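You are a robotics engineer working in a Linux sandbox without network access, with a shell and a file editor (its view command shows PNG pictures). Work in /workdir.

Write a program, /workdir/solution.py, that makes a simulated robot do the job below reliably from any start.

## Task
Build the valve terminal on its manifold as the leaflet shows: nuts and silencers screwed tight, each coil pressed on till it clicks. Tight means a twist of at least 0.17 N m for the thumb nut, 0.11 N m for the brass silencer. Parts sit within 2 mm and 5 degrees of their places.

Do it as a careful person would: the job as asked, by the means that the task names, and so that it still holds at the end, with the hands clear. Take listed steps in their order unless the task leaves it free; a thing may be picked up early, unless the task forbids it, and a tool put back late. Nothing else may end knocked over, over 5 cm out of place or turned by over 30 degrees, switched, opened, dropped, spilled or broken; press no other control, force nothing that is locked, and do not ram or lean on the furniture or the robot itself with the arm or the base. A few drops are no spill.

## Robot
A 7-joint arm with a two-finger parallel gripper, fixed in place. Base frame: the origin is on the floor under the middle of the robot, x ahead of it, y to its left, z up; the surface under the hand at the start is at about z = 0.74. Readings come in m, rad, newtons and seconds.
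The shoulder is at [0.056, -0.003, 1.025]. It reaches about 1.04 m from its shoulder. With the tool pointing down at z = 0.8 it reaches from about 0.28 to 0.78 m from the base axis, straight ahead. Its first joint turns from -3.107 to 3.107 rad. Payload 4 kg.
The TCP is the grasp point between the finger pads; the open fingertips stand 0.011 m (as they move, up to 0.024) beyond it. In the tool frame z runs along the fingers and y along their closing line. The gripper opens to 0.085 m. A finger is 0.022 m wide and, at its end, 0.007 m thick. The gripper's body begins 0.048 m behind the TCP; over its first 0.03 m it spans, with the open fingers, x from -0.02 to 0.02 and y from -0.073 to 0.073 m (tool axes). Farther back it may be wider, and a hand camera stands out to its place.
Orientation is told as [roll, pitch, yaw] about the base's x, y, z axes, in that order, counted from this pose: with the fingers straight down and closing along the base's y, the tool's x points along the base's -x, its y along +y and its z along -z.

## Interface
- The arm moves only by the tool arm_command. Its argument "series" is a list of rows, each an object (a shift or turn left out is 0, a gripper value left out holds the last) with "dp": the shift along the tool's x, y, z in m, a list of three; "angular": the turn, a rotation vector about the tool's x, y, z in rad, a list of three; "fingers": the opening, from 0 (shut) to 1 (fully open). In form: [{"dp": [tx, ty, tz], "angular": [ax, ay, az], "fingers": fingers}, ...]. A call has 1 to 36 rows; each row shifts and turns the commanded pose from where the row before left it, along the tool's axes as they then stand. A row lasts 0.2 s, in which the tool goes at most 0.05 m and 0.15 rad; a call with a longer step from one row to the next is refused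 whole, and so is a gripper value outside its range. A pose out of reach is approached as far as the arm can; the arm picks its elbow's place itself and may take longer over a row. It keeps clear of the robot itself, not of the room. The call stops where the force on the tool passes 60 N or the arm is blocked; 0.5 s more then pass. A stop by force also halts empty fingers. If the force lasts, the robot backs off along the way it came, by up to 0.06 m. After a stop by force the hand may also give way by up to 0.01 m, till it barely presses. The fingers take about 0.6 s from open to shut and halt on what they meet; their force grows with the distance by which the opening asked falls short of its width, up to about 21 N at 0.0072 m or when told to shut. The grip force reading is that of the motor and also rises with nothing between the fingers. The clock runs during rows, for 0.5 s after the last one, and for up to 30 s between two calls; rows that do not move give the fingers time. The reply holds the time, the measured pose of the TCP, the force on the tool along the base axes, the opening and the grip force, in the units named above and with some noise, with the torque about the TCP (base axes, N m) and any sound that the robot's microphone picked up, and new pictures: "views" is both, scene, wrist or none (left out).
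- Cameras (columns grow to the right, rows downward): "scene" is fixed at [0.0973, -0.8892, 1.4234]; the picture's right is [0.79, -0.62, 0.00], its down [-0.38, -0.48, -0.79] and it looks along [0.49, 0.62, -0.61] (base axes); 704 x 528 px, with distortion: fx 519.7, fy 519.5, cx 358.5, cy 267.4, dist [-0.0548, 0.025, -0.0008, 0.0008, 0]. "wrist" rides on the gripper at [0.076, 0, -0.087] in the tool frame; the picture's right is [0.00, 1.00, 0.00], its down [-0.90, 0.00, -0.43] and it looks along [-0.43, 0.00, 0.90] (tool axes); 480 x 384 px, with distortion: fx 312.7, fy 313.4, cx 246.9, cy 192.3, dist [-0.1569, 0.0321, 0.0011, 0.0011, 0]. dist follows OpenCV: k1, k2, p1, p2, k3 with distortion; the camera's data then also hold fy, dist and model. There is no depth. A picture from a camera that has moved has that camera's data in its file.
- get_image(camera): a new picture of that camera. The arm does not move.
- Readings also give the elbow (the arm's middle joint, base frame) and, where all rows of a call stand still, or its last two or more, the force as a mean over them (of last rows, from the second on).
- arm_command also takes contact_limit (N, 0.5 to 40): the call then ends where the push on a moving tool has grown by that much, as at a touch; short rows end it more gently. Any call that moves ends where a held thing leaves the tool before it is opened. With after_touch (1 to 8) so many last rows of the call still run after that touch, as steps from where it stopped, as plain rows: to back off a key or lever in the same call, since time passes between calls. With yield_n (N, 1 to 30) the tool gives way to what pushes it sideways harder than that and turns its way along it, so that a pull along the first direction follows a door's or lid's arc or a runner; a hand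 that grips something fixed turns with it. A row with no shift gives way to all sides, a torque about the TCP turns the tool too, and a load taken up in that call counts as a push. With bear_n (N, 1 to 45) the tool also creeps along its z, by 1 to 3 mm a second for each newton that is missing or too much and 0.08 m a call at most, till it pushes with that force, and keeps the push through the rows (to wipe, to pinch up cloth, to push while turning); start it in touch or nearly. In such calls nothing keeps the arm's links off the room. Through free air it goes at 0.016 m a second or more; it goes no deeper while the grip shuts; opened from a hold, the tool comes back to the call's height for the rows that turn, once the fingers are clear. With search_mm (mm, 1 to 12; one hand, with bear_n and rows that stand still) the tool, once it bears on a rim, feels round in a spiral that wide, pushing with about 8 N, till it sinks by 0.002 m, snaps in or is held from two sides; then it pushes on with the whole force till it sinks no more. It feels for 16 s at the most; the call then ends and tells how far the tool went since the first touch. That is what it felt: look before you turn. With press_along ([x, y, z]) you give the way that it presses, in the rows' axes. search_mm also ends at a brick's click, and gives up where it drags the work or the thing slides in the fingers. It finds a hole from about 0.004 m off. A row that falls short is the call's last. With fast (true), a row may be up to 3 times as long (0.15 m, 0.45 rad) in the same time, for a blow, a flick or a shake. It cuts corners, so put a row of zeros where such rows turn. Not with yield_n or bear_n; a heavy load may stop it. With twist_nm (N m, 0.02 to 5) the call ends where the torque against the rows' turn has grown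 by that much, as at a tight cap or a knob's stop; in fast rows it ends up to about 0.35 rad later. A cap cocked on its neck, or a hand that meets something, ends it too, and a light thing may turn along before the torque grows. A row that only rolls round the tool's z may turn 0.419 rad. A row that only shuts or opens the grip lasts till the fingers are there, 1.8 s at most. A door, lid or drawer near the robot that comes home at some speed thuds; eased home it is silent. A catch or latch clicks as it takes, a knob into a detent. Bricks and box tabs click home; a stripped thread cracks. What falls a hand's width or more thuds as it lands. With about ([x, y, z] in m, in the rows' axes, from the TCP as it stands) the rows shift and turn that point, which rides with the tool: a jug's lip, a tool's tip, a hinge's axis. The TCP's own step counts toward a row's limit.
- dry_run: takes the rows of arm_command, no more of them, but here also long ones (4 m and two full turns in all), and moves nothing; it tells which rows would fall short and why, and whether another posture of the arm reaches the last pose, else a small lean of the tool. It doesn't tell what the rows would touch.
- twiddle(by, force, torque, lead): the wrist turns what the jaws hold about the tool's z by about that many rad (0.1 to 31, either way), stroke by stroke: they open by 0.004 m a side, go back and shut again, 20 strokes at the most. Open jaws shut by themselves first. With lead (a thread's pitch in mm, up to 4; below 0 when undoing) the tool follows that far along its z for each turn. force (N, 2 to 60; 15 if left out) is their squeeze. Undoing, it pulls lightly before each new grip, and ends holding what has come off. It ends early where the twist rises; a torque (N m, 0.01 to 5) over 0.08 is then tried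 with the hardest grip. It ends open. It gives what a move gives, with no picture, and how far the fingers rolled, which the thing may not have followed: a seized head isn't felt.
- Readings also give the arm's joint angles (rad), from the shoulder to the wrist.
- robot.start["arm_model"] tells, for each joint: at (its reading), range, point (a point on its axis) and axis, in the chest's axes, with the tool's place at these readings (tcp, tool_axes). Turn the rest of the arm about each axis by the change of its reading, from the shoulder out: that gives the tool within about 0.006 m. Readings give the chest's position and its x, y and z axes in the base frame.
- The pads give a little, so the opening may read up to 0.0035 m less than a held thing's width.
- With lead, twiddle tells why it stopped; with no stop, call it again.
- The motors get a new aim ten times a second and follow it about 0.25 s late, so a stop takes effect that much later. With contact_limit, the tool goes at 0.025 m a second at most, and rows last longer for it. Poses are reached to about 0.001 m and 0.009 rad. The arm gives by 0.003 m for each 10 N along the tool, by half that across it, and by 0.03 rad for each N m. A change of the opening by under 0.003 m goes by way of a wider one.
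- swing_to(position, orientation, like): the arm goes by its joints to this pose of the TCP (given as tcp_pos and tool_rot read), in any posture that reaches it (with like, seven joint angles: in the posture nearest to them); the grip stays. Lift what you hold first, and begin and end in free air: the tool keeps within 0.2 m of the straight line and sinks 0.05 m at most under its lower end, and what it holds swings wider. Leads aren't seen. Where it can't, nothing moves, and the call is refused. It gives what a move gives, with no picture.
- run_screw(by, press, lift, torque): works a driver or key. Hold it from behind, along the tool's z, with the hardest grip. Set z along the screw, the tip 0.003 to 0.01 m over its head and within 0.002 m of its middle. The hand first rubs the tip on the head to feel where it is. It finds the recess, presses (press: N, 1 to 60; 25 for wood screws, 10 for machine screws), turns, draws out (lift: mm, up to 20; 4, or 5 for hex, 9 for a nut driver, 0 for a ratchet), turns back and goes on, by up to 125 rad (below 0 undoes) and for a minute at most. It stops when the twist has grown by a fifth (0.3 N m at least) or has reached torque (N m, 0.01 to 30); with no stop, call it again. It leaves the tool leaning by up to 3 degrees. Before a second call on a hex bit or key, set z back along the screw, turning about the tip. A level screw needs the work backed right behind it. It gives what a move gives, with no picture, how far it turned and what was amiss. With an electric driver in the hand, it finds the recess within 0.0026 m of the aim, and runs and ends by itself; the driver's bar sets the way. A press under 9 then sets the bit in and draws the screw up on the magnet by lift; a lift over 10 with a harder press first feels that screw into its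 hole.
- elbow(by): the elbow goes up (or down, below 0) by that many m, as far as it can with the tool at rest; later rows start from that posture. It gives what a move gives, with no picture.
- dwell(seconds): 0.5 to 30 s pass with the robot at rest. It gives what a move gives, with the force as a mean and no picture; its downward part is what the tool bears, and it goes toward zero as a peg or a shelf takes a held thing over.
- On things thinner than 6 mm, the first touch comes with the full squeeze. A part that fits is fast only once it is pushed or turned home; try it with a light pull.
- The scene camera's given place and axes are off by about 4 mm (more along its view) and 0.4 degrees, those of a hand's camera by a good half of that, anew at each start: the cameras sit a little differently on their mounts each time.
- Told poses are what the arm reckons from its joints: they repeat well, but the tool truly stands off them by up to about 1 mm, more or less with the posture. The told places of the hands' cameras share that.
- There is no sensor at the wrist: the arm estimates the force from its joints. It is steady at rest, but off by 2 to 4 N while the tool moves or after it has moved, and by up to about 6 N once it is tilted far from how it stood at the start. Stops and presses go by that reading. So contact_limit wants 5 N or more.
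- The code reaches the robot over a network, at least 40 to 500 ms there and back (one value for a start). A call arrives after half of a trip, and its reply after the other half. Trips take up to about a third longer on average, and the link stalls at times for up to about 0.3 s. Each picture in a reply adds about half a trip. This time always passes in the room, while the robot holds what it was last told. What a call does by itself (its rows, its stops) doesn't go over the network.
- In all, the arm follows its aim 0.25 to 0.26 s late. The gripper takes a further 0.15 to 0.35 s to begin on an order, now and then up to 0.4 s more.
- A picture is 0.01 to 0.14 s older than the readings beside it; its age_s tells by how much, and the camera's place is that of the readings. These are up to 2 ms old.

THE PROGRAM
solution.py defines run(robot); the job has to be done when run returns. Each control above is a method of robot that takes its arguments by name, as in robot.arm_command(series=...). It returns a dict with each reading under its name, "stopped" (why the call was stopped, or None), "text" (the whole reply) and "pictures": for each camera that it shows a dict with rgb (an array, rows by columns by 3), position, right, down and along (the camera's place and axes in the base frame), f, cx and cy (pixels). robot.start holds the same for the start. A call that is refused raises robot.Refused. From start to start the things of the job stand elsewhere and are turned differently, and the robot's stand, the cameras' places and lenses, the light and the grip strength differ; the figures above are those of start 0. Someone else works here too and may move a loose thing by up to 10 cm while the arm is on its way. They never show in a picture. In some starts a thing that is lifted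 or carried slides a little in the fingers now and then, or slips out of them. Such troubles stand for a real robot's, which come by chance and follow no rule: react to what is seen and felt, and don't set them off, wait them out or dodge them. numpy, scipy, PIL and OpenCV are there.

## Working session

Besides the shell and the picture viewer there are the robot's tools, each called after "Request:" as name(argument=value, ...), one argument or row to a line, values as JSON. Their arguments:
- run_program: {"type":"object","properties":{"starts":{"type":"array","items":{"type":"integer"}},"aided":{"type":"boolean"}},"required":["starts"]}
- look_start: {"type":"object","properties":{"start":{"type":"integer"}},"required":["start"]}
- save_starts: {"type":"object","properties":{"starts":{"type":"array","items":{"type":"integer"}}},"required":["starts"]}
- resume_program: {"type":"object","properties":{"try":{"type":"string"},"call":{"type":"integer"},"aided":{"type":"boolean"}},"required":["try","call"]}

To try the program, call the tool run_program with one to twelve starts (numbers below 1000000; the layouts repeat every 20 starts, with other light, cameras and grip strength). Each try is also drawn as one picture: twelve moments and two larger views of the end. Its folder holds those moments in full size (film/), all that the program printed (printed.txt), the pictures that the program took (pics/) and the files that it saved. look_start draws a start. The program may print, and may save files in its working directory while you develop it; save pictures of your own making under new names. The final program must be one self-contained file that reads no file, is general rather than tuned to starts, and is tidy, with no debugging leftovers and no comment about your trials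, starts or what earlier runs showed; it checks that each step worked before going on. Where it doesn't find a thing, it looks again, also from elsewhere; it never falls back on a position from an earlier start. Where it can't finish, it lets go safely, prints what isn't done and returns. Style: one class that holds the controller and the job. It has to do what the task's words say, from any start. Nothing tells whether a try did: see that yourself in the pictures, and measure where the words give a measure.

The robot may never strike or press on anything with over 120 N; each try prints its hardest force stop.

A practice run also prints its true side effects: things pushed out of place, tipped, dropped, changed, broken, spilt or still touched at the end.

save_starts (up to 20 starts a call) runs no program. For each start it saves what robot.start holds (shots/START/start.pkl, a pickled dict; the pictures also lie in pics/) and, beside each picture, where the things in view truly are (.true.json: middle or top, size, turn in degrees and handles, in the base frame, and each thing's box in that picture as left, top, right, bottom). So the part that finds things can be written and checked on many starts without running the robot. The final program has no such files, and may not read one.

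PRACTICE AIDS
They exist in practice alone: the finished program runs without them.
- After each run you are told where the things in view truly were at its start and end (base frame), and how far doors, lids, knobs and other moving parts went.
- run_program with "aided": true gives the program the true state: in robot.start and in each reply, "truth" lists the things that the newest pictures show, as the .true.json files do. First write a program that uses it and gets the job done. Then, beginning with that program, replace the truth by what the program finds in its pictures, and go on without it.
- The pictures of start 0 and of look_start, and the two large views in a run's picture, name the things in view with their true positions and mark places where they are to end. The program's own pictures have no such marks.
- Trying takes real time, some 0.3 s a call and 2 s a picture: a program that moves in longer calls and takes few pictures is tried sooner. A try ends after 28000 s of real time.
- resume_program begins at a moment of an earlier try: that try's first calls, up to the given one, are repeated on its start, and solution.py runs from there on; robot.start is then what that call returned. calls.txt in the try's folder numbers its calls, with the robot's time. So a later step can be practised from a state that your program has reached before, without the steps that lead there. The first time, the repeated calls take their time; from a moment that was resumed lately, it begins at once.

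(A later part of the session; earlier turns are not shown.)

```bash
cd /workdir && cat src/2_arm.py
```

```text
class Unfinished(Exception):
    """The job can't go on."""


class ValveTerminalJob:
    """The arm's controller, its eyes and the assembly job."""

    def __init__(self, robot):
        self.robot = robot
        self._note(robot.start)
        self.aim = self.tool.copy()
        self.mount = np.eye(4)
        self.white = None
        self.station = None
        self.fixtures = {}
        self.parts = []
        self.held = None
        self.last_seen = None

    # ------------------------------------------------------------------------ moving

    def _note(self, reply):
        self.reply = reply
        attitude = turn(Rotation.from_euler("xyz", reply["tool_rot"]).as_rotvec()) @ DOWN
        self.tool = moved_to(attitude, 1000 * np.array(reply["tcp_pos"]))
        self.opening = float(np.clip(1000 * reply["width"], 0, FULLY_OPEN))
        return reply

    def _follow(self, poses, opening=None, **options):
        """Sends one row for each pose; False if the arm was stopped on the way."""
        for first in range(0, len(poses), ROWS_PER_CALL):
            rows = []
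            for pose in poses[first:first + ROWS_PER_CALL]:
                step = inv(self.aim) @ pose
                rows.append({"dp": (step[:3, 3] / 1000).tolist(),
                             "angular": rotation_of(step).tolist()})
                self.aim = pose
            if opening is not None:
                rows[0]["fingers"] = opening / FULLY_OPEN
            if self._note(self.robot.arm_command(series=rows, **options))["stopped"]:
                self.aim = self.tool.copy()
                return False
        lag = inv(self.aim) @ self.tool
        if norm(self.reply["contact_force"]) < 4:
            gain = 1.0 if norm(lag[:3, 3]) > 3 or norm(rotation_of(lag)) > 0.02 else 0.4
            self.aim = self.aim @ shift(*gain * lag[:3, 3]) @ turn(gain * rotation_of(lag))
        return True

    @staticmethod
    def _wrist(tool):
        """The wrist's distance from the shoulder, its bend and its roll, with the elbow up."""
        wrist = apply(tool, -HAND_LENGTH * Z) - SHOULDER
        span = norm(wrist)
        along = wrist / span
        above = unit(Z - along * along[2])
        forward = min((span ** 2 + UPPER_ARM ** 2 - FOREARM ** 2) / (2 * span), UPPER_ARM)
        elbow = forward * along + np.sqrt(UPPER_ARM ** 2 - forward ** 2) * above
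        forearm = unit(wrist - elbow)
        hinge = unit(np.cross(forearm, tool[:3, 2]))
        return (span, np.arccos(forearm @ tool[:3, 2]),
                np.arctan2(hinge @ tool[:3, 0], -hinge @ tool[:3, 1]))

    def _reaches(self, tool):
        span, bend, roll = self._wrist(tool)
        return 250 < span <= REACH and 0.2 < bend < 1.98 and abs(roll) < 2.85

    @staticmethod
    def _within_reach(tool):
        """The pose, drawn in level towards the robot as far as the arm's length asks."""
        wrist = apply(tool, -HAND_LENGTH * Z) - SHOULDER
        excess = norm(wrist[:2]) - np.sqrt(max(REACH ** 2 - wrist[2] ** 2, 0))
        return shift(*-max(excess, 0) * unit(wrist[:2])) @ tool

    @staticmethod
    def _lean_and_yaw(tool):
        lean = turn_onto(-Z, tool[:3, 2])
        level = turn(-lean) @ tool
        return lean, np.arctan2(-level[0, 1], level[1, 1])

    def _line(self, start, goal, stride=ROW_SHIFT):
        """Poses along a straight line, turning the way round that the wrist's roll allows."""
        (lean0, yaw0), (lean1, yaw1) = self._lean_and_yaw(start), self._lean_and_yaw(goal)
        travel = goal[:3, 3] - start[:3, 3]

        def between(share, spin):
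            attitude = turn(lean0 + share * (lean1 - lean0)) @ turn((yaw0 + share * spin) * Z)
            return moved_to(attitude @ DOWN, start[:3, 3] + share * travel)

        spin = wrap(yaw1 - yaw0)
        if abs(spin) > 0.05 or norm(travel[:2]) > 20:
            rolls = [self._wrist(between(s, spin))[2] for s in np.linspace(0, 1, 9)]
            roll = np.unwrap([self.reply["joint angles"][6]] + rolls)[-1]
            spin -= roll - wrap(roll)
        count = int(max(norm(travel) / stride, (abs(spin) + norm(lean1 - lean0)) / ROW_TURN)) + 1
        return [between(k / count, spin) for k in range(1, count + 1)]

    def _slide(self, goal, stride=ROW_SHIFT, **options):
        return self._follow(self._line(self.aim, goal, stride), **options)

    def _settle(self, goal):
        """Goes slowly to a pose nearby, and corrects what the arm falls short by."""
        self._slide(goal, 5.0)
        for _ in range(2):
            if norm(self.tool[:2, 3] - goal[:2, 3]) > 0.35:
                self._slide(goal)

    def _grip(self, opening):
        self._note(self.robot.arm_command(series=[{"fingers": min(opening / FULLY_OPEN, 1.0)}]))

    def _obstacles(self, without=None):
        solids = [s for group in self.fixtures.values() for s in group]
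        for part in self.parts:
            if part is not without and part is not self.held:
                solids += placed(part.pose, SHAPES[part.kind])
        return solids

    def _travel(self, goal, opening=None, **options):
        """Goes to a pose: straight if that is free, else over the top, else round the front."""
        points = np.vstack([finger_points(round(max(self.opening, opening or 0)), 11), BODY_POINTS])
        if self.held:
            points = np.vstack([points, skin(placed(self.held.grip, SHAPES[self.held.kind]), 11)])
        solids = self._obstacles()

        def room(pose):
            return distance(solids, apply(pose, points), 15.0).min()

        def raised(pose, height, back=0.0):
            inwards = -back * unit(pose[:2, 3])
            return self._within_reach(shift(*inwards, max(height - pose[2, 3], 0)) @ pose)

        def rows(corners):
            poses = [self.aim]
            for corner in corners:
                if norm(corner - poses[-1]) > 1e-6 or corner is goal:
                    poses += [self._within_reach(p) for p in self._line(poses[-1], corner, 42)]
            return poses

        needed = min(14.0, room(self.aim) - 0.5, room(goal) - 0.5)
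        routes = [[goal]]
        for height, back in ((90, 0), (165, 0), (165, 100), (220, 200)):
            height += TABLE_HEIGHT
            routes.append([raised(self.aim, height), raised(self.aim, height, back),
                           raised(goal, height, back), raised(goal, height), goal])
        for corners in routes:
            poses = rows(corners)
            halfway = [(a + b) / 2 for a, b in zip(poses, poses[1:])]
            if all(room(p) >= needed for p in poses[1:-1] + halfway):
                break
        path = [poses[0]]
        for pose in poses[1:]:
            far = norm(pose[:3, 3] - path[-1][:3, 3]) > ROW_SHIFT
            path += self._line(path[-1], pose) if far else [pose]
        return self._follow(path[1:], opening, **options)

    def _raise_elbow(self):
        if abs(self.reply["joint angles"][2]) > 0.6 and abs(self._wrist(self.tool)[2]) < 2.6:
            self._note(self.robot.elbow(by=0.3))

    # ------------------------------------------------------------------------ seeing

    def _view(self, picture, on_wrist=True):
        told = np.eye(4)
        u, _, v = np.linalg.svd(np.array([picture[k] for k in ("right", "down", "along")]).T)
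        told[:3, :3], told[:3, 3] = u @ v, 1000 * np.array(picture["position"])
        lens = np.array([[picture["f"], 0, picture["cx"]],
                         [0, picture.get("fy", picture["f"]), picture["cy"]], [0, 0, 1]])
        return Record(rgb=np.asarray(picture["rgb"]), told=told, lens=lens, tool=self.tool,
                      pose=told @ self.mount if on_wrist else told, opening=self.opening,
                      dist=np.array(picture.get("dist", np.zeros(5)), float), on_wrist=on_wrist)

    def _snap(self):
        """A wrist picture with the arm at rest."""
        self._note(self.robot.dwell(seconds=0.5))
        view = self._view(self.robot.get_image(camera="wrist")["pictures"]["wrist"])
        if self.white is not None:
            self._prepare(view)
        return view

    @staticmethod
    def _project(view, points, pose=None):
        pose = view.pose if pose is None else pose
        local = (points - pose[:3, 3]) @ pose[:3, :3]
        x, y = np.moveaxis(local[..., :2] / np.maximum(local[..., 2:], 1.0), -1, 0)
        r2 = np.minimum(x * x + y * y, 2.0)
        k1, k2, p1, p2, k3 = view.dist
        radial = 1 + r2 * (k1 + r2 * (k2 + r2 * k3))
        bent = np.stack([x * (radial + 2 * p1 * y + 2 * p2 * x) + p2 * r2,
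                         y * (radial + 2 * p2 * x + 2 * p1 * y) + p1 * r2], -1)
        return np.clip(bent * np.diag(view.lens)[:2] + view.lens[:2, 2], -3000, 3000)

    @staticmethod
    def _at_height(view, pixels, height):
        """Where the rays through the pixels meet a level plane."""
        flat = cv2.undistortPoints(np.array(pixels, float).reshape(-1, 1, 2), view.lens, view.dist)
        rays = np.c_[flat[:, 0], np.ones(len(flat))] @ view.pose[:3, :3].T
        return view.pose[:3, 3] + rays * (height - view.pose[2, 3]) / np.minimum(rays[:, 2:], -0.05)

    def _look(self, target, span, unlike=(), yaws=None, leans=(0.0, 0.3, 0.55, 0.8)):
        """Looks at a point from about `span` away, from another side than the views `unlike`."""
        outwards = unit(np.r_[target[:2] - SHOULDER[:2], 0])
        roll_now = self.reply["joint angles"][6]
        solids, points = self._obstacles(), np.vstack([finger_points(FULLY_OPEN, 11), BODY_POINTS])
        if yaws is None:
            yaws = self._lean_and_yaw(self.aim)[1] + np.arange(16) * PI / 8
        options = []
        for yaw in yaws:
            for lean in leans:
                attitude = turn(lean * np.cross(outwards, Z)) @ turn(yaw * Z) @ DOWN
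                sight = apply(attitude, CAMERA_SIGHT)
                alike = max([sight @ unit(target - v.pose[:3, 3]) for v in unlike], default=0)
                for extra in (0, 30, 70):
                    eye = target - (span + extra) * sight
                    tool = moved_to(attitude, eye - apply(attitude, CAMERA_AT))
                    if self._reaches(tool):
                        cost = (0.4 * abs(self._wrist(tool)[2] - roll_now) + lean + extra / 50
                                + 4 * (1 + sight[2]) + 3 * ramp(alike, 0.87, 1.0))
                        options.append((cost, tool, eye))
        options.sort(key=lambda option: option[0])
        around = target + 13 * np.array([X, -X, Y, -Y])
        exposed = around[distance(solids, around) > 0]
        best = None
        for cost, tool, eye in options:
            if best and cost > best[0]:
                break
            if distance(solids, apply(tool, points), 15.0).min() < 15:
                continue
            if len(exposed):
                rays = exposed[:, None] + np.linspace(0.08, 0.9, 40)[:, None] * (eye - exposed)[:, None]
                cost += 3 * np.mean(distance(solids, rays, 1.0).min(1) < 0)
            if not best or cost < best[0]:
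                best = cost, tool
        if not best:
            return None
        self._travel(best[1], None if self.held else FULLY_OPEN)
        self._raise_elbow()
        return self._snap()

    # ------------------------------------------------------------------------ the manifold

    @staticmethod
    def _dark_dots(view):
        """Centres of small round dark spots on a bright ground."""
        grey = cv2.cvtColor(view.rgb, cv2.COLOR_RGB2GRAY).astype(np.float32)
        disc = cv2.getStructuringElement(cv2.MORPH_ELLIPSE, (19, 19))
        ground = cv2.morphologyEx(grey, cv2.MORPH_CLOSE, disc)
        depth = 1 - grey / np.maximum(ground, 1)
        mask = (depth > 0.5) & (ground > 0.45 * np.median(grey))
        _, labels, stats, _ = cv2.connectedComponentsWithStats(mask.astype(np.uint8))
        dots = []
        for label, (_, _, w, h, area) in enumerate(stats):
            if 5 <= area <= 200 and area > 0.55 * w * h and max(w, h) <= 2 * min(w, h):
                rows, cols = np.nonzero(cv2.dilate((labels == label).astype(np.uint8), None))
                weights = ramp(depth[rows, cols], 0.15, 0.7)
                dots.append(np.average(np.c_[cols, rows], axis=0, weights=weights))
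        return np.array(dots).reshape(-1, 2)

    def _match_manifold(self, view):
        """The station's pose from the pattern of air holes and the two ports, or None."""
        dots = self._dark_dots(view)
        if len(dots) < 10:
            return None
        dots = self._at_height(view, dots, TABLE_HEIGHT - TABLE)
        grey = cv2.GaussianBlur(view.rgb.mean(2).astype(np.float32), (0, 0), 1.5)
        ports = np.array([(side * x, y, 0) for side in (1, -1) for x, y in PORTS])
        best = 9.0, None
        for a, b in np.argwhere(np.abs(norm(dots[:, None] - dots, axis=2) - 152) < 5):
            across = dots[a] - dots[b]
            pose = shift(*(dots[a] + dots[b]) / 2) @ turn(np.arctan2(-across[0], across[1]) * Z)
            misses = norm(apply(pose, AIR_HOLES)[:, None] - dots, axis=2).min(1)
            shade = self._sample(grey, self._project(view, apply(pose, ports))) + 1
            score = np.exp(-(misses / 2.5) ** 2).sum() + 2 * np.clip(
                np.log(shade[2:] / shade[:2]), -0.7, 0.7).sum()
            if score > best[0]:
                best = score, pose
        return best[1]

    @staticmethod
    def _sample(image, pixels):
        grid = pixels.reshape(len(pixels), -1, 2).astype(np.float32)
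        values = cv2.remap(image, grid, None, cv2.INTER_LINEAR, borderMode=cv2.BORDER_REPLICATE)
        return values.reshape(pixels.shape[:-1] + image.shape[2:])

    def _calibrate(self, views):
        """Fits the station's pose and the camera's true mount; tells the holes' mean miss."""
        dots = [self._dark_dots(view) for view in views]

        def poses(p):
            return shift(*p[:3]) @ turn(p[3] * Z), shift(*p[4:7]) @ turn(p[7:])

        def predicted(p):
            station, mount = poses(p)
            return [self._project(v, apply(station, AIR_HOLES), v.told @ mount) for v in views]

        p = np.r_[self.station[:3, 3], rotation_of(self.station)[2],
                  self.mount[:3, 3], rotation_of(self.mount)]
        for gate in (12.0, 5.0, 2.5):
            matches = []
            for holes, found in zip(predicted(p), dots):
                offsets = np.r_[found, [(-99, -99)]][None] - holes[:, None]
                trials = offsets.reshape(-1, 2)
                trials = np.r_[[(0, 0)], trials[norm(trials, axis=1) < gate]]
                misses = norm(offsets[None] - trials[:, None, None], axis=3)
                misses = misses[np.minimum(misses.min(2), 3).sum(1).argmin()]
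                seen = misses.min(1) < 2.5
                matches.append((seen, found[misses.argmin(1)[seen]]))

            def residuals(p):
                errors = [(holes[seen] - found).ravel()
                          for holes, (seen, found) in zip(predicted(p), matches)]
                priors = np.r_[(p[2] - TABLE_HEIGHT + TABLE) / 1.0, p[4:7] / 3, p[7:] / 0.004]
                return np.concatenate(errors + [priors])

            fit = least_squares(residuals, p, loss="soft_l1", x_scale="jac")
            p = fit.x
        self.station, self.mount = poses(p)
        for view in views:
            view.pose = view.told @ self.mount
        return np.sqrt(np.mean(fit.fun[:-7] ** 2)) if len(fit.fun) > 7 + 16 * len(views) else np.inf

    def _station_hints(self):
        """Where to look for the manifold: by the green seal plates, then all along the bench."""
        view = self._view(self.robot.start["pictures"]["scene"], on_wrist=False)
        rgb = view.rgb / np.median(view.rgb, axis=(0, 1))
        rows, cols = np.nonzero(rgb[..., 1] > 1.4 * rgb[..., [0, 2]].max(2) + 0.05)
        hints = []
        if len(rows):
            green = self._at_height(view, np.c_[cols, rows][::len(rows) // 600 + 1], TABLE_HEIGHT + 20)
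            close = norm(green[:, None] - green, axis=2) < 110
            rack = green[close[close.sum(1).argmax()]].mean(0)
            hints.append(rack - 120 * unit(np.r_[rack[:2], 0]))
        return hints + [np.array([560 * np.cos(a), 560 * np.sin(a), TABLE_HEIGHT])
                        for a in (0, 0.4, -0.4, 0.8, -0.8, 1.2, -1.2)]

    def _find_station(self):
        """Finds the manifold and calibrates the camera on it; gives the views that this took."""
        for hint in self._station_hints():
            yaw = np.arctan2(hint[1], hint[0]) + PI
            first = self._look(hint, 350, yaws=yaw + np.array([PI / 2, -PI / 2]))
            self.station = first and self._match_manifold(first)
            if self.station is None:
                continue
            self.fixtures = {"table": [box(2000, 2000, (0, TABLE_HEIGHT), "ground")],
                             "manifold": placed(self.station, MANIFOLD),
                             "neighbours": placed(self.station, NEIGHBOURS),
                             "leaflet": placed(self.station @ shift(-15) @ LEAFLET_POSE,
                                               [box((0, 90), 310, (0, 310))])}
            side = np.sign(self.reply["joint angles"][6])
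            views = [first] + [self._look(self.station[:3, 3], 200, leans=(0.0, 0.2),
                                          yaws=yaw + side * spin * PI * np.array([1, 0.8]))
                               for spin in (0.5, 0.0, -0.5)]
            views = [view for view in views if view]
            if len(views) > 2 and self._calibrate(views) < 0.8:
                self.fixtures["manifold"] = placed(self.station, MANIFOLD)
                self.fixtures["table"] = [box(2000, 2000, (0, self.station[2, 3] + TABLE), "ground")]
                self.white = np.median([view.rgb[::8, ::8] for view in views], axis=(0, 1, 2))
                for view in views:
                    self._prepare(view)
                return views
            self.mount = np.eye(4)
        raise Unfinished("the manifold wasn't found")
```

```bash
cd /workdir && cat src/3_parts.py
```

```text
    # ------------------------------------------------------------------------ finding parts

    def _prepare(self, view):
        """Adds to a view its colour maps and its field of edges (as doubled angles)."""
        if hasattr(view, "maps"):
            return
        view.smooth = cv2.GaussianBlur((view.rgb / self.white).astype(np.float32), (0, 0), 0.7)
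        logs = np.log(view.smooth + 0.06)
        chroma = logs[..., 0] - logs[..., 1] + 1j * (logs[..., 2] - logs[..., 1])
        view.maps = {}
        for colour, (hue, spread) in HUES.items():
            ratio = chroma / hue
            view.maps[colour] = (ramp(ratio.real, 0.25, 0.65) * ramp(
                np.abs(np.angle(ratio)), spread + 0.08, spread)).astype(np.float32)
        view.maps["dark"] = (ramp(view.smooth.max(2), 0.78, 0.36)
                             * ramp(np.abs(chroma), 0.45, 0.25)).astype(np.float32)
        grey = logs.mean(2)
        filled = cv2.morphologyEx(grey, cv2.MORPH_CLOSE, np.ones((15, 15)))
        view.maps["hole"] = ramp(filled - grey, 0.12, 0.5)
        slopes = [cv2.Sobel(logs, -1, *order, scale=1 / 8) for order in ((1, 0), (0, 1))]
        field = ((slopes[0] + 1j * slopes[1]) ** 2).sum(2)
        field, strength = np.dstack([field.real, field.imag]), np.abs(field)[..., None]
        view.edges = field / (strength + 0.02 ** 2 + 5 * np.median(strength))
        view.sharp_edges = field / (strength + 0.1 ** 2)
        fine = grey - cv2.GaussianBlur(grey, (0, 0), 1.5)
        field = (cv2.Sobel(fine, -1, 1, 0) + 1j * cv2.Sobel(fine, -1, 0, 1)) ** 2
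        field /= cv2.GaussianBlur(np.abs(field), (0, 0), 1.2) + 8 * np.median(np.abs(field)) + 0.003
        view.stripes = cv2.GaussianBlur(np.dstack([field.real, field.imag]), (0, 0), 1.0)
        view.wide_edges = cv2.GaussianBlur(view.edges, (0, 0), 1.2)
        view.hand = placed(view.tool, finger_solids(view.opening)) if view.on_wrist else []

    def _in_frame(self, view, points, margin=3):
        pixels = self._project(view, points)
        return ((pixels > margin) & (pixels < np.array(view.rgb.shape[1::-1]) - margin)).all(-1)

    def _outline(self, shape, pose, view, others=(), spacing=1.6):
        """The shape's edge points that show in a view, and the colours on their two sides."""
        solids, eye = placed(pose, shape), view.pose[:3, 3]
        points, ways = edges(solids, eye, spacing)
        own = trace(solids, eye, points)[0] > 1 - 0.4 / norm(pose[:3, 3] - eye)
        points, ways = points[own], ways[own]
        shown = self._in_frame(view, points) & (trace(others, eye, points)[0] > 0.99)
        across = unit(np.cross(ways, points - eye))[shown]
        points = points[shown]
        beside = points + np.array([-0.7, 0.7, -2.0, 2.0])[:, None, None] * across
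        palette = np.array([s.colour or "metal" for s in solids] + [""])
        sides = palette[trace(solids, eye, beside.reshape(-1, 3))[1]].reshape(4, -1)
        crowded = (sides[0] == sides[1]) & (sides[2] != sides[3])
        side_on = abs(pose[:3, 2] @ unit(pose[:3, 3] - eye)) < 0.7
        maps = {colour: view.maps[colour] for colour in set(sides[:2].ravel()) & set(view.maps)}
        return Record(points=points, across=across, sides=sides[:2], crowded=crowded, maps=maps,
                      share=shown.mean(), knurl=solids[0] if side_on and "knurl" in palette else None)

    def _knurl_match(self, view, head, moves):
        """How much more a nut, seen from its side, shows lengthwise stripes than its surround."""
        centre, axis = head.pose[:3, 3], head.pose[:3, 2]
        sideways = unit(np.cross(axis, view.pose[:3, 3] - centre))
        frame = np.array([sideways, np.cross(sideways, axis), axis])
        u, v = unit(np.diff(self._project(view, centre + np.outer((-6, 6), axis)), axis=0)[0])
        total = 0.0
        for weight, radius, across, along in KNURL_PATCHES:
            x, z = (grid.ravel() for grid in np.meshgrid(across, along))
            points = centre + np.c_[x, np.sqrt(np.maximum(radius ** 2 - x * x, 0)), z] @ frame
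            stripes = self._sample(view.stripes, self._project(view, points[:, None] + moves))
            total += weight * ramp(stripes @ (v * v - u * u, -2 * u * v), 0.0, 0.5).mean(0)
        return total

    def _match(self, view, outline, moves=None):
        """How well edges and colours bear an outline out, as it is or for each move.

        Gives the mean (0 to 1) and the sum of what each point has over chance.
        """
        pixels = self._project(view, outline.points)
        normals = unit(self._project(view, outline.points + outline.across) - pixels)
        if moves is None:
            field, pixels = view.edges, pixels[:, None]
        else:
            field, pixels = view.wide_edges, self._project(view, outline.points[:, None] + moves)
        doubled = np.c_[normals[:, 0] ** 2 - normals[:, 1] ** 2, 2 * normals.prod(1)]
        edge_match = np.einsum("nok,nk->o", self._sample(field, pixels), doubled) / len(pixels)
        if outline.knurl:
            grooves = self._knurl_match(view, outline.knurl, [(0, 0, 0)] if moves is None else moves)
            match = 0.8 * edge_match + 0.65 * grooves
            return match, len(pixels) * (match - 0.3)
        colour_match, count = 0.0, 0
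        for colour, shades in outline.maps.items():
            for side, sign in ((0, -1), (1, 1)):
                inside = outline.sides[side] == colour
                rim = inside & (outline.sides[1 - side] != colour)
                for chosen, way in ((inside, 1), (rim, -1)):
                    if chosen.any():
                        beside = pixels[chosen] + way * sign * 1.8 * normals[chosen, None]
                        colour_match += way * self._sample(shades, beside).sum(0)
                count += inside.sum()
        weight = min(count / 24, 0.5)
        return ((1 - weight) * edge_match + weight * colour_match / max(count, 1),
                len(pixels) * (edge_match - 0.3) + colour_match - 0.4 * count)

    def _edge_offsets(self, view, outline, reach):
        """How far across each outline point the pictured edge lies, and how sure that is."""
        ticks = np.arange(-reach - 1.2, reach + 1.3, 0.3)
        pixels = self._project(view, outline.points[:, None] + ticks[:, None] * outline.across[:, None])
        shades = self._sample(view.smooth, pixels)
        steps = norm(shades[:, 4:] - shades[:, :-4], axis=2)
        rim = outline.sides[0] != outline.sides[1]
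        agreement = np.zeros_like(steps)
        for colour, shades in outline.maps.items():
            sign = 1.0 * (outline.sides[1] == colour) - (outline.sides[0] == colour)
            shade = self._sample(shades, pixels)
            agreement += sign[:, None] * (shade[:, 4:] - shade[:, :-4])
        coloured = rim & np.isin(outline.sides, list(outline.maps)).any(0)
        ticks, rows = ticks[3:-3], np.arange(len(steps))
        left, centre, right = steps[:, :-2], steps[:, 1:-1], steps[:, 2:]
        worth = centre / (centre + 0.08) * (centre >= np.maximum(left, right))
        worth *= np.where(coloured[:, None], 0.3 + 1.2 * ramp(agreement[:, 1:-1], 0, 0.4), 0.8)
        best = (worth * np.exp(-0.5 * (ticks / reach) ** 2)).argmax(1)
        left, centre, right = left[rows, best], centre[rows, best], right[rows, best]
        offsets = ticks[best] + 0.15 * (right - left) / np.maximum(2 * centre - left - right, 1e-6)
        return offsets, worth[rows, best] ** 2 * ~outline.crowded

    def _fit(self, kind, pose, views, others, slack, reaches, axes=np.eye(3)):
        """Moves a pose till the shape's edges lie on those in the views.

        `slack` says how far the middle may shift along `axes` and the part turn about them.
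        """
        centre = apply(pose, MIDDLES[kind])
        stiffness, moved = np.diag(np.array(slack, float) ** -2), np.zeros(6)
        for reach in reaches:
            rows, offsets, weights = [], [], []
            for view in views:
                outline = self._outline(SHAPES[kind], pose, view, others + view.hand)
                if len(outline.points):
                    found, sure = self._edge_offsets(view, outline, reach)
                    rows.append(np.c_[outline.across @ axes,
                                      np.cross(outline.points - centre, outline.across) @ axes])
                    offsets.append(found)
                    weights.append(sure * (250 / norm(centre - view.pose[:3, 3])) ** 2)
            if not rows:
                break
            rows, offsets, weights = map(np.concatenate, (rows, offsets, weights))
            step = np.zeros(6)
            for width in (reach, 0.5 * reach, 0.35 * reach, 0.35 * reach):
                weighted = rows.T * weights / (1 + ((offsets - rows @ step) / width) ** 2)
                step = np.linalg.solve(weighted @ rows + stiffness,
                                       weighted @ offsets - stiffness @ moved)
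            moved += step
            pose = shift(*centre + axes @ step[:3]) @ turn(axes @ step[3:]) @ shift(*-centre) @ pose
            centre = centre + axes @ step[:3]
        return pose

    def _judge(self, kind, pose, views, others, least=0.3):
        """A part at this pose: its mean match, its summed evidence and how much of it shows."""
        part = Record(kind=kind, pose=pose, match=0.0, merit=0.0, shown=0.0, built=False,
                      tries=0, failed=[])
        for view in views:
            outline = self._outline(SHAPES[kind], pose, view, others + view.hand)
            if outline.share > least:
                (match,), (merit,) = self._match(view, outline)
                part.merit += merit
                part.match += outline.share * match
                part.shown += outline.share
        part.match /= max(part.shown, 1e-6)
        return part

    def _views_of(self, point, views):
        """The few nearest views that have a point in their frame and clear of the fingers."""
        views = [v for v in views if self._in_frame(v, point) and norm(point - v.pose[:3, 3]) < 440
                 and trace(v.hand, v.pose[:3, 3], point[None])[1][0] < 0]
        return sorted(views, key=lambda v: norm(point - v.pose[:3, 3])
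                      - 80 * self._in_frame(v, point, 30))[:3]

    def _around(self, point, without=None, within=130):
        """The solids that may hide or touch a part at this point."""
        return [s for s in self._obstacles(without)
                if norm(s.pose[:3, 3] - point) < norm(s.half) + within]

    def _measure(self, kind, pose, views, others):
        """Fits a resting part; it is taken to be square on its support unless a tilt fits better."""
        up, middle, level = pose[2, :3], MIDDLES[kind], None
        reaches = (1.5, 1.0) if kind == "thumb nut" and abs(up[2]) < 0.7 else (4, 2.5, 1.5, 1)
        if is_round(kind) and abs(up[2]) < 0.7:
            square = unit(up * (1, 1, 0))
        else:
            square = np.eye(3)[np.abs(up).argmax()] * np.sign(up[np.abs(up).argmax()])
        if up @ square > np.cos(0.4):
            level = pose @ shift(*middle) @ turn(turn_onto(square, up)) @ shift(*-middle)
            level = self._fit(kind, level, views, others, (8, 8, 3, 1e-4, 1e-4, 0.3), reaches)
            lowest = apply(level, SKINS[kind])[:, 2].min()
            supports = self.station[2, 3] + np.array([TABLE, BOARD, RESTS.get(kind, BOARD)])
            drop = min(supports - lowest, key=abs)
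            if abs(drop) < 4:
                level = self._fit(kind, shift(z=drop) @ level, views, others,
                                  (3, 3, 1e-3, 1e-4, 1e-4, 0.1), (1.5, 1.0))
            level = self._judge(kind, level, views, others)
            if level.match > 0.8 or kind in FLAT_PARTS and level.match > GOOD_MATCH:
                return level
        tilted = self._fit(kind, pose, views, others, (8, 8, 3, 0.15, 0.15, 0.3), reaches + (1,))
        tilted = self._judge(kind, tilted, views, others)
        if level and level.match > tilted.match - 0.03 - 0.04 * is_round(kind):
            return level
        return tilted

    def _cover(self, view, solids):
        """A map that is 0 where the solids show in a view and 1 elsewhere."""
        free = np.ones(view.rgb.shape[:2], np.float32)
        for s in solids:
            points = skin([s], 15)
            points = points[(points - view.pose[:3, 3]) @ view.pose[:3, 2] > 20]
            if len(points) and self._in_frame(view, points, -40).any():
                hull = cv2.convexHull(np.int32(self._project(view, points).round()))
                cv2.fillConvexPoly(free, hull, 0)
        return cv2.erode(free, np.ones((5, 5)))

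    def _seeds(self, view, kind):
        """Pixels about which the view shows something of this kind that isn't known yet."""
        colours = {s.colour for s in SHAPES[kind][:2]} & set(view.maps)
        known = [s for s in self._obstacles()
                 if s.colour in colours | {"mixed"} or (not colours and s.colour != "ground")]
        free = self._cover(view, known + view.hand)
        pixels_per_mm = 0.9 * view.lens[0, 0] / (view.pose[2, 3] - TABLE_HEIGHT)
        if colours:
            size = max(0.3 * SHAPES[kind][0].half[0], 6) * pixels_per_mm
            marks = sum(view.maps[colour] for colour in colours) * free
            heat, least = cv2.GaussianBlur(marks, (0, 0), size), 2.2 * pixels_per_mm / size
        else:
            size, field = 4 * pixels_per_mm, view.sharp_edges * free[..., None]
            heat = (cv2.GaussianBlur(norm(field, axis=2), (0, 0), size)
                    - 0.85 * norm(cv2.GaussianBlur(field, (0, 0), size), axis=2))
            least = 0.28
        heat += np.linspace(0, 0.01, heat.size).reshape(heat.shape)
        peaks = cv2.dilate(heat, np.ones((int(2.5 * size + 8) | 1,) * 2))
        rows, cols = np.nonzero((heat >= peaks) & (heat > least))
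        return [(heat[row, col], np.array([col, row])) for row, col in zip(rows, cols)]

    def _on_bench(self, point):
        x, y, _ = apply(inv(self.station), point)
        return -340 < x < 400 and -475 < y < 520 and norm(point[:2]) > 230

    def _best_move(self, kind, pose, moves, views, least=0.5):
        """The pose after that one of the moves which the views bear out best, and its match."""
        total, shown = -norm(moves, axis=1) / 1000, 0.0
        for view in views:
            outline = self._outline(SHAPES[kind], pose, view, view.hand, 2.5)
            if outline.share > least:
                total = total + outline.share * self._match(view, outline, moves)[0]
                shown += outline.share
        return shift(*moves[total.argmax()]) @ pose, total.max() / max(shown, 1.6 * least)

    def _home_in(self, kind, pose, views):
        """Tries ever smaller turns of a part that isn't upright, each with its best shift."""
        for angle, span in ((0.2, 6.0), (0.1, 3.0), (0.05, 1.5)):
            ticks = np.linspace(-span, span, 7)
            moves = np.stack(np.meshgrid(ticks, ticks, ticks[1::2]), -1).reshape(-1, 3)
            for axis in (Z, unit(np.cross(Z, pose[:3, 2]))):
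                middle = apply(pose, MIDDLES[kind])
                turned = [shift(*middle) @ turn(a * axis) @ shift(*-middle) @ pose
                          for a in (0, angle, -angle)]
                pose = max((self._best_move(kind, p, moves, views) for p in turned),
                           key=lambda trial: trial[1])[0]
        return pose

    def _identify(self, kind, view, pixel, views):
        """The part of this kind that best explains what shows about a pixel, or None."""
        eye, ground = view.pose[:3, 3], self._at_height(view, pixel, TABLE_HEIGHT)[0]
        others, rise = self._around(ground), MIDDLES[kind][2]
        share = trace(others, eye - rise * Z, ground[None] - rise * Z)[0][0]
        middle = eye + min(share, 1.0) * (ground - eye)
        views, length = self._views_of(middle, views), SHAPES[kind][0].half[0]
        ticks = np.linspace(-1, 1, 13) * (8.5 if is_round(kind) else 13)
        grid = np.stack(np.meshgrid(ticks, ticks, [0]), -1).reshape(-1, 3)
        trials = []
        for attitude in rest_attitudes(kind):
            centred = attitude @ shift(*-MIDDLES[kind])
            height = middle[2] - rise - apply(centred, SKINS[kind])[:, 2].min()
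            pose = shift(*self._at_height(view, pixel, height)[0]) @ centred
            pose, match = self._best_move(kind, pose, grid, [view])
            trials.append((match + 0.1 * (attitude[2, 2] > 0.99), pose))
        trials.sort(key=lambda trial: -trial[0])
        found = []
        for match, pose in trials[:4]:
            if match > max(FAIR_MATCH[kind] - 0.14, trials[0][0] - 0.15):
                for _ in range(1 if is_round(kind) else 2):
                    pose = self._fit(kind, pose, [view], others, (8, 8, 1, 0.005, 0.005, 0.3), (4, 2))
                    sight = eye - apply(pose, MIDDLES[kind])
                    rises = np.arange(-9, 24, 1.5)[:, None] * sight / sight[2]
                    pose = self._best_move(kind, pose, rises, views)[0]
                    if not is_round(kind):
                        along = np.arange(-0.6 * length, 0.6 * length, 1.5)[:, None] * pose[:3, 0]
                        pose = self._best_move(kind, pose, along, views)[0]
                if abs(pose[2, 2]) < 0.9 and match > trials[0][0] - 0.08:
                    pose = self._home_in(kind, pose, views)
                found.append(self._measure(kind, pose, views, others))
        if found and max(part.match for part in found) > 0.4:
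            best = max(found, key=lambda part: part.merit)
            found += [self._measure(kind, pose, views, others) for pose in look_alikes(best)]
        found = [part for part in found if self._rests(part, others)]
        return max(found, key=lambda part: part.merit + 6 * part.shown * (part.pose[2, 2] > 0.99),
                   default=None)

    @staticmethod
    def _rests(part, others):
        """Whether a part is borne by something and sunk into nothing."""
        gaps = distance(others, apply(part.pose, SKINS[part.kind]))
        return (part.shown > 0.5 and -5 < gaps.min() < 23
                and distance(others, middle_of(part)[None])[0] > 1)

    def _discover(self, kind, views):
        """Adds the parts of a kind that the views show and that weren't known."""
        seeds = []
        for view in views:
            for heat, pixel in self._seeds(view, kind):
                point = self._at_height(view, pixel, TABLE_HEIGHT + 14)[0]
                span = norm(point - view.pose[:3, 3])
                if self._on_bench(point) and span < 420:
                    clear = self._in_frame(view, point, 35) * (pixel[1] < 230)
                    seeds.append(Record(view=view, pixel=pixel, point=point,
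                                        rank=heat * (1 + clear) / span))
        seeds.sort(key=lambda seed: -seed.rank)
        while seeds:
            group, best = [s for s in seeds if norm(s.point - seeds[0].point) < 16], None
            for seed in group[:3]:
                part = self._identify(kind, seed.view, seed.pixel, views)
                if part and (not best or part.match > best.match):
                    best = part
                if not best or not 0.35 < best.match < GOOD_MATCH:
                    break
            seeds = [s for s in seeds if norm(s.point - group[0].point) >= 16]
            if best and best.match > FAIR_MATCH[kind]:
                self.parts.append(best)
                solids = placed(best.pose, SHAPES[kind])
                seeds = [s for s in seeds if distance(solids, np.linspace(
                    s.point, 0.85 * s.point + 0.15 * s.view.pose[:3, 3], 15)).min() > 6]

    def _forget(self, part):
        self.parts = [other for other in self.parts if other is not part]

    def _loose(self, kind=None):
        return [part for part in self.parts
                if not part.built and part is not self.held and kind in (None, part.kind)]

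    def _recheck(self, part, views):
        """Measures a loose part again if the views show it, and forgets it if it is gone."""
        middle = middle_of(part)
        views, others = self._views_of(middle, views), self._around(middle, part)
        if self._judge(part.kind, part.pose, views, others).shown < 0.7:
            return
        fresh = self._measure(part.kind, part.pose, views, others)
        if fresh.match < GOOD_MATCH or fresh.pose[2, 2] < 0.9:
            known = self.parts
            self._forget(part)
            other = self._identify(part.kind, views[0], self._project(views[0], middle), views)
            self.parts = known
            if other and other.merit > fresh.merit + 5:
                fresh = other
        if fresh.match < FAIR_MATCH[part.kind] - 0.05:
            self._forget(part)
        elif fresh.shown > 1.3 or fresh.pose[2, 2] > 0.9999 or norm(middle_of(fresh) - middle) > 4:
            part.pose, part.match = fresh.pose, fresh.match

    def _observe(self, views, about=None):
        """Brings the map of loose parts up to date, everywhere in the views or about a point."""
        for part in self._loose():
            if about is None or norm(middle_of(part) - about) < 90:
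                self._recheck(part, views)
        for kind, count in NEEDED.items():
            if sum(part.kind == kind for part in self.parts) < count:
                self._discover(kind, views)

    def _locate_leaflet(self, views):
        """Slides and turns the leaflet's outline to where the views show most of it."""
        def pose_at(x, y, yaw):
            return self.station @ shift(x, y) @ moved_to(turn(yaw * Z) @ LEAFLET_POSE, LEAFLET_POSE[:3, 3])

        sheet = np.concatenate([np.linspace((0, -207.5, 0), (0, 207.5, 0), 60)] + [
            np.linspace((0, y, 5), (0, y, 295), 60) for y in (-207.5, 207.5)])
        ways = np.repeat([Y, Z, Z], 60, axis=0)

        def support(place):
            pose, total = pose_at(*place), 0.0
            points = apply(pose, sheet)
            for view in views:
                pixels = self._project(view, points)
                along = unit(self._project(view, points + ways @ pose[:3, :3].T) - pixels)
                doubled = np.c_[along[:, 1] ** 2 - along[:, 0] ** 2, -2 * along.prod(1)]
                agreement = (self._sample(view.wide_edges, pixels) * doubled).sum(1)
                total += agreement[self._in_frame(view, points)].sum()
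            return total

        place = np.zeros(3)
        for _ in range(2):
            place = max((np.r_[x, place[1], yaw] for x in np.arange(-30, 31, 2.5)
                         for yaw in np.arange(-0.09, 0.091, 0.015)), key=support)
            place = max((np.r_[place[0], y, place[2]] for y in np.arange(-120, 121, 2.0)), key=support)
        self.fixtures["leaflet"] = placed(pose_at(*place), LEAFLET)

    def _take_stock(self, views):
        """Maps the fixtures and the loose parts from the first round of views."""
        scene = self._view(self.robot.start["pictures"]["scene"], on_wrist=False)
        self._prepare(scene)
        self._locate_leaflet(views + [scene])
        self._discover("seal plate", views)
        seals = [p.pose for p in self.parts if p.pose[2, 3] > TABLE_HEIGHT + 12]
        if len(seals) > 1:
            seals.sort(key=lambda pose: pose[:3, 3] @ self.station[:3, 1])
            row = seals[-1][:3, 3] - seals[0][:3, 3]
            rack = shift(*(seals[0][:3, 3] + row / 2)) @ turn(np.arctan2(-row[0], row[1]) * Z)
            self.fixtures["rack"] = placed(rack, RACK)
        self._discover("clamp bar", views)
        for bar in (p.pose for p in self.parts if p.kind == "clamp bar"):
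            length = bar[:3, 0] * np.sign(bar[:3, 0] @ self.station[:3, 0])
            board = shift(*bar[:2, 3], TABLE_HEIGHT + 18) @ turn(np.arctan2(length[1], length[0]) * Z)
            self.fixtures["board"] = placed(board, FITTINGS_BOARD)
        for kind in list(NEEDED)[2:]:
            self._discover(kind, views)
```

```bash
cd /workdir && cat src/4_hand.py src/5_job.py
```

```text
    # ------------------------------------------------------------------------ handling parts

    def _crowding(self, tool, width, opening, solids):
        """The cost of having the hand at a pose: the less room the more, endless without any."""
        if tool[2, 2] > -0.35 or not (self._reaches(tool) and self._reaches(tool @ shift(z=-HOVER))):
            return np.inf
        body = distance(solids, apply(tool, BODY_POINTS), 30.0).min()
        if body < 7:
            return np.inf
        shut = distance(solids, apply(tool, finger_points(width, 4)), 10.0).min()
        wide = finger_points(opening, 4) - np.array([0, 9, 28])[:, None, None] * Z
        gaps = distance(solids, apply(tool, wide), 10.0).min(1)
        if min(shut, gaps[0]) < -0.3 or gaps[1:].min() < 0.8:
            return np.inf
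        span, _, roll = self._wrist(tool)
        return (ramp(body, 22, 7) + (ramp(gaps, 8, 0) ** 2) @ (1.0, 1.5, 1.0) + ramp(shut, 3, 0)
                + 0.8 * ramp(span, 700, REACH) + 0.08 * abs(roll) + ramp(abs(roll), 2.4, 2.85))

    def _plan(self, part, goals, final=False):
        """The cheapest grip with which a part can be taken and set at one of the goals, or None."""
        here = self._around(middle_of(part), part, 260)
        there = self._around(goals[0][:3, 3], part, 260)
        best = None
        for grip in sorted(GRIPS[part.kind], key=lambda grip: grip.cost):
            if best and grip.cost >= best.cost:
                break
            if final and not grip.final:
                continue
            arrivals = [self._crowding(goal @ grip.pose, grip.width, grip.width + RELEASE, there)
                        for goal in goals]
            for margin, narrow in ((18, 0.0), (12, 0.3), (7, 0.9)):
                cost = grip.cost + min(arrivals) + narrow
                if cost >= (best.cost if best else np.inf):
                    break
                for twin in twins(part.kind, part.pose):
                    tool, opening = twin @ grip.pose, grip.width + margin
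                    total = cost + self._crowding(tool, grip.width, opening, here) + sum(
                        2 * ramp(norm(tool[:3] - failed[:3] * 1.0, axis=0) @ (20, 20, 20, 1), 30, 0)
                        for failed in part.failed)
                    if total < (best.cost if best else np.inf):
                        best = Record(cost=total, grip=grip, twin=inv(part.pose) @ twin,
                                      opening=opening, goal=goals[int(np.argmin(arrivals))])
        return best

    def _study(self, part):
        """Looks closely at a loose part, from two sides unless it plainly stands upright."""
        middle, views = middle_of(part), []
        for _ in range(2):
            view = self._look(middle, 280 if part.kind == "clamp bar" else 205, unlike=views)
            views += [view] if view else []
            if views and part.pose[2, 2] > 0.9999 and self._stays(part, views):
                break
        self._observe(views, middle)
        return views

    def _stays(self, part, views):
        """Whether the views show a part well and where it is thought to be."""
        middle = middle_of(part)
        fresh = self._measure(part.kind, part.pose, views, self._around(middle, part))
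        return (fresh.shown > 0.5 and fresh.match > max(0.8 * part.match - 0.05, 0.45)
                and norm(middle_of(fresh) - middle) < 3.5)

    def _pick(self, part, plan, views):
        """Grips and lifts a part as planned; False if it has moved or isn't in the fingers."""
        def target():
            return part.pose @ plan.twin @ plan.grip.pose

        self._travel(target() @ shift(z=-HOVER), plan.opening)
        self._raise_elbow()
        view = self._snap()
        if not self._stays(part, [view]):
            part.failed.append(target())
            self._observe([view], middle_of(part))
            return False
        part.pose = self._measure(part.kind, part.pose, views + [view],
                                  self._around(middle_of(part), part)).pose
        tool = target()
        self._slide(tool @ shift(z=-HOVER + 5))
        self._slide(tool, 4.0, contact_limit=8)
        offset = (inv(tool) @ self.tool)[:3, 3]
        if offset[2] > (-1.5 if part.kind in FLAT_PARTS else -3.0):
            self._grip(0)
            if -4.5 < self.opening - plan.grip.width < 2.5:
                offset = (inv(tool) @ self.tool)[:3, 3]
                self.held, part.width, part.anchor = part, self.opening, plan.grip.anchor
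                part.grip = shift(-offset[0], 0, -offset[2]) @ inv(plan.grip.pose)
                self._slide(shift(z=28) @ self.aim, 8.0)
                return self._still_held()
            self._grip(plan.opening)
        part.failed.append(tool)
        self._slide(self.aim @ shift(z=-HOVER), 15.0)
        return False

    def _still_held(self):
        """Whether the part is in the fingers; one that fell is looked for below."""
        part = self.held
        if self.reply["stopped"]:
            self._note(self.robot.dwell(seconds=1.0))
        if abs(self.opening - part.width) < 4:
            return True
        self.held = None
        self._forget(part)
        self.last_seen = np.r_[self.tool[:2, 3], TABLE_HEIGHT + 15]
        self._slide(shift(z=20) @ self.aim)
        return False

    def _measure_in_hand(self):
        """Finds how the held part sits in the fingers now."""
        part, view = self.held, self._snap()
        axes, expected = self.tool[:3, :3], self.tool @ part.grip
        anchor = apply(expected, part.anchor)
        ticks = np.arange(-9.0, 9.1, 1.0)
        moves = np.array([(x, 0, z) for x in ticks for z in ticks]) @ axes.T
        trials = [self._best_move(part.kind, shift(*anchor) @ turn(pitch * axes[:, 1])
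                                  @ shift(*-anchor) @ expected, moves, [view], 0.2)
                  for pitch in (0, -0.08, 0.08, -0.17, 0.17, -0.3, 0.3)]
        found = []
        for pose in (expected, max(trials, key=lambda trial: trial[1])[0]):
            pose = self._fit(part.kind, pose, [view], [], (1.5, 0.1, 0.3, 1e-3, 0.01, 3e-3),
                             (2.0, 1.5, 1.0, 1.0), axes)
            found.append(self._judge(part.kind, pose, [view], [], 0.1))
        best = found[1] if found[1].match > found[0].match + 0.05 else found[0]
        if best.match > 0.4:
            part.grip = inv(self.tool) @ best.pose
        return view, found

    def _carry(self, goal):
        """Brings the held part to a pose, and measures it there; False if it is lost."""
        for _ in range(2):
            arrived = self._travel(goal @ inv(self.held.grip))
            if not self._still_held():
                return False
            if arrived:
                break
        self._raise_elbow()
        self._measure_in_hand()
        return self._still_held()

    def _height_over(self, goal):
        return apply(self.tool @ self.held.grip, self.held.anchor)[2] - apply(goal, self.held.anchor)[2]

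    def _lower(self, goal, clear, limit=8):
        """Lowers the held part from `clear` above a pose till it touches; tells the height left."""
        tool = goal @ inv(self.held.grip)
        self._settle(shift(z=clear) @ tool)
        self._slide(shift(z=-3) @ tool, 2.5, contact_limit=limit)
        return self._height_over(goal)

    def _let_go(self, pose=None):
        """Opens the fingers a little and draws them off the held part."""
        part, self.held = self.held, None
        part.pose = self.tool @ part.grip if pose is None else pose
        self._grip(part.width + RELEASE)
        self._slide(self.aim @ shift(z=-HOVER), 12.0)
        return part

    def _stands(self, part):
        """Poses on a free spot before the manifold: upright ones, then lying ones."""
        solids = [s for s in self._obstacles(part) if s is not self.fixtures["table"][0]]
        spots = apply(self.station, [(x, y, TABLE) for x in range(-230, -120, 20)
                                     for y in range(-260, 261, 20)])
        spot = spots[(distance(solids, spots + 6 * Z, 120.0)
                      - np.abs(norm(spots[:, :2], axis=1) - 480) / 4).argmax()]
        inwards = np.arctan2(-spot[1], -spot[0])
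        upright = [turn((inwards + k * PI / 6) * Z) for k in range(12)]
        lying = [turn((inwards + yaw) * Z) @ turn(PI / 2 * Y) @ turn(spin * Z)
                 for yaw in (0, -0.5, 0.5, -1, 1) for spin in (0, PI)]
        for attitudes in [upright, lying] if is_round(part.kind) else [upright]:
            centred = [attitude @ shift(*-MIDDLES[part.kind]) for attitude in attitudes]
            poses = [shift(*spot - apply(p, SKINS[part.kind])[:, 2].min() * Z) @ p for p in centred]
            poses = [p for p in poses if distance(solids, apply(p, SKINS[part.kind])).min() > 8]
            if poses:
                yield poses

    def _put_down(self, goal):
        if self._carry(shift(z=25) @ goal):
            self._lower(goal, 10, 6)
            if self._still_held():
                self._let_go().failed.clear()

    def _restand(self, part, views):
        """Moves a part to a free spot, upright or nearer to it; False if it can't be gripped."""
        for goals in self._stands(part):
            plan = self._plan(part, goals)
            if plan:
                if self._pick(part, plan, views):
                    self._put_down(plan.goal)
                return True
        return False

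    def _make_room(self, part):
        """Moves away the nearest loose part that can be moved."""
        middle = middle_of(part)
        for other in sorted(self._loose(), key=lambda other: norm(middle_of(other) - middle)):
            if other is not part and norm(middle_of(other) - middle) < 110:
                views = self._study(other)
                if any(p is other for p in self.parts) and self._restand(other, views):
                    return

    def _survey(self, dx=0.0, dy=0.0, span=310):
        views = [self._look(apply(self.station, (x + dx, y + dy, TABLE)), span) for x, y in SURVEY]
        return [view for view in views if view]

    def _search(self, kind):
        """Looks for a part: where one was last seen, then over the whole bench from new places."""
        views = []
        for span in (300, 300, 230) if self.last_seen is not None else ():
            view = self._look(self.last_seen, span, unlike=views)
            views += [view] if view else []
            self._observe(views)
            if self._loose(kind):
                return
        for dx, dy, span in ((0, 0, 310), (70, 90, 280), (-60, -80, 280), (110, -60, 250)):
            self._observe(self._survey(dx, dy, span))
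            if self._loose(kind):
                return
        raise Unfinished(f"no {kind} was found")

    def _fetch(self, kind, seat):
        """Takes a part of this kind in a grip fit for the seat; gives the pose that it goes to."""
        for _ in range(12):
            if not self._loose(kind):
                self._search(kind)
            part = min(self._loose(kind), key=lambda p: (
                p.tries + 3 * ramp(p.match, GOOD_MATCH, 0.5) - p.pose[2, 2]
                + norm(middle_of(p) - seat[:3, 3]) / 1000))
            part.tries += 0.4
            self.last_seen = middle_of(part)
            views = self._study(part)
            if not any(p is part for p in self.parts):
                continue
            plan = self._plan(part, twins(kind, seat), final=True)
            if plan:
                if self._pick(part, plan, views):
                    return plan.goal
            elif not self._restand(part, views):
                part.tries += 1
                self._make_room(part)
        raise Unfinished(f"no {kind} could be picked up")

    # ------------------------------------------------------------------------ the job

    def _feed(self, seat):
        """Feeds the held part onto its pins, stud or port; False if it doesn't go on."""
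        meets, rests = LEAD_IN[self.held.kind]
        for _ in range(3):
            if not self._carry(shift(z=meets + 14) @ seat):
                return False
            height = self._lower(seat @ shift(z=rests), meets - rests + 3)
            if height > 2.2 and self._still_held():
                self._note(self.robot.arm_command(series=[{}] * 3, bear_n=9, search_mm=3,
                                                  press_along=(-self.tool[2, :3]).tolist()))
                self.aim = self.tool.copy()
                height = self._height_over(seat) - rests
            if not self.held or not self._still_held():
                return False
            if height < 2.2:
                return True
            self._slide(shift(z=meets + 14) @ seat @ inv(self.held.grip), 6.0)
        return False

    def _is_seated(self, part, seat):
        """Whether pictures show a part on its seat."""
        middle, views = apply(seat, MIDDLES[part.kind]), [self._snap()]
        others = self._around(middle, part)
        for attempt in range(2):
            pose = self._fit(part.kind, seat, views, others, (2, 2, 0.3, 0.005, 0.005, 0.05), (2.5, 1.5, 1))
            found = self._judge(part.kind, pose, views, others)
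            if found.match > 0.45 and norm(middle_of(found) - middle) < 2.5:
                return True
            if attempt == 0:
                view = self._look(middle, 205, unlike=views)
                views += [view] if view else []
        return False

    def _install(self, kind, seat, finish=None):
        """Puts a part of this kind on a seat, and does with it what `finish` does."""
        for _ in range(6):
            goal = self._fetch(kind, seat)
            if not self._feed(goal):
                if self.held:
                    self._set_aside()
                continue
            part = self.held
            if finish:
                finish()
            self._let_go(goal)
            if self._is_seated(part, goal):
                part.built = True
                return part
            self._forget(part)
            self.last_seen = seat[:3, 3]
        raise Unfinished(f"a {kind} doesn't go onto its seat")

    def _set_aside(self):
        part = self.held
        for goals in self._stands(part):
            costs = [self._crowding(goal @ inv(part.grip), round(part.width), round(part.width) + RELEASE,
                                    self._obstacles()) for goal in goals]
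            if min(costs) < np.inf:
                return self._put_down(goals[int(np.argmin(costs))])

    def _seat(self, x, y, z, yaw=0.0):
        return self.station @ shift(x, y, z) @ turn(yaw * Z)

    def build(self):
        self._take_stock(self._find_station() + self._survey())
        for y in PLACES:
            self._install("seal plate", self._seat(0, y, 0))
        for y, kind in zip(PLACES, VALVE_ORDER):
            self._install(kind, self._seat(0, y, 4))
        self._install("clamp bar", self._seat(-10, 0, 30, PI / 2))
```

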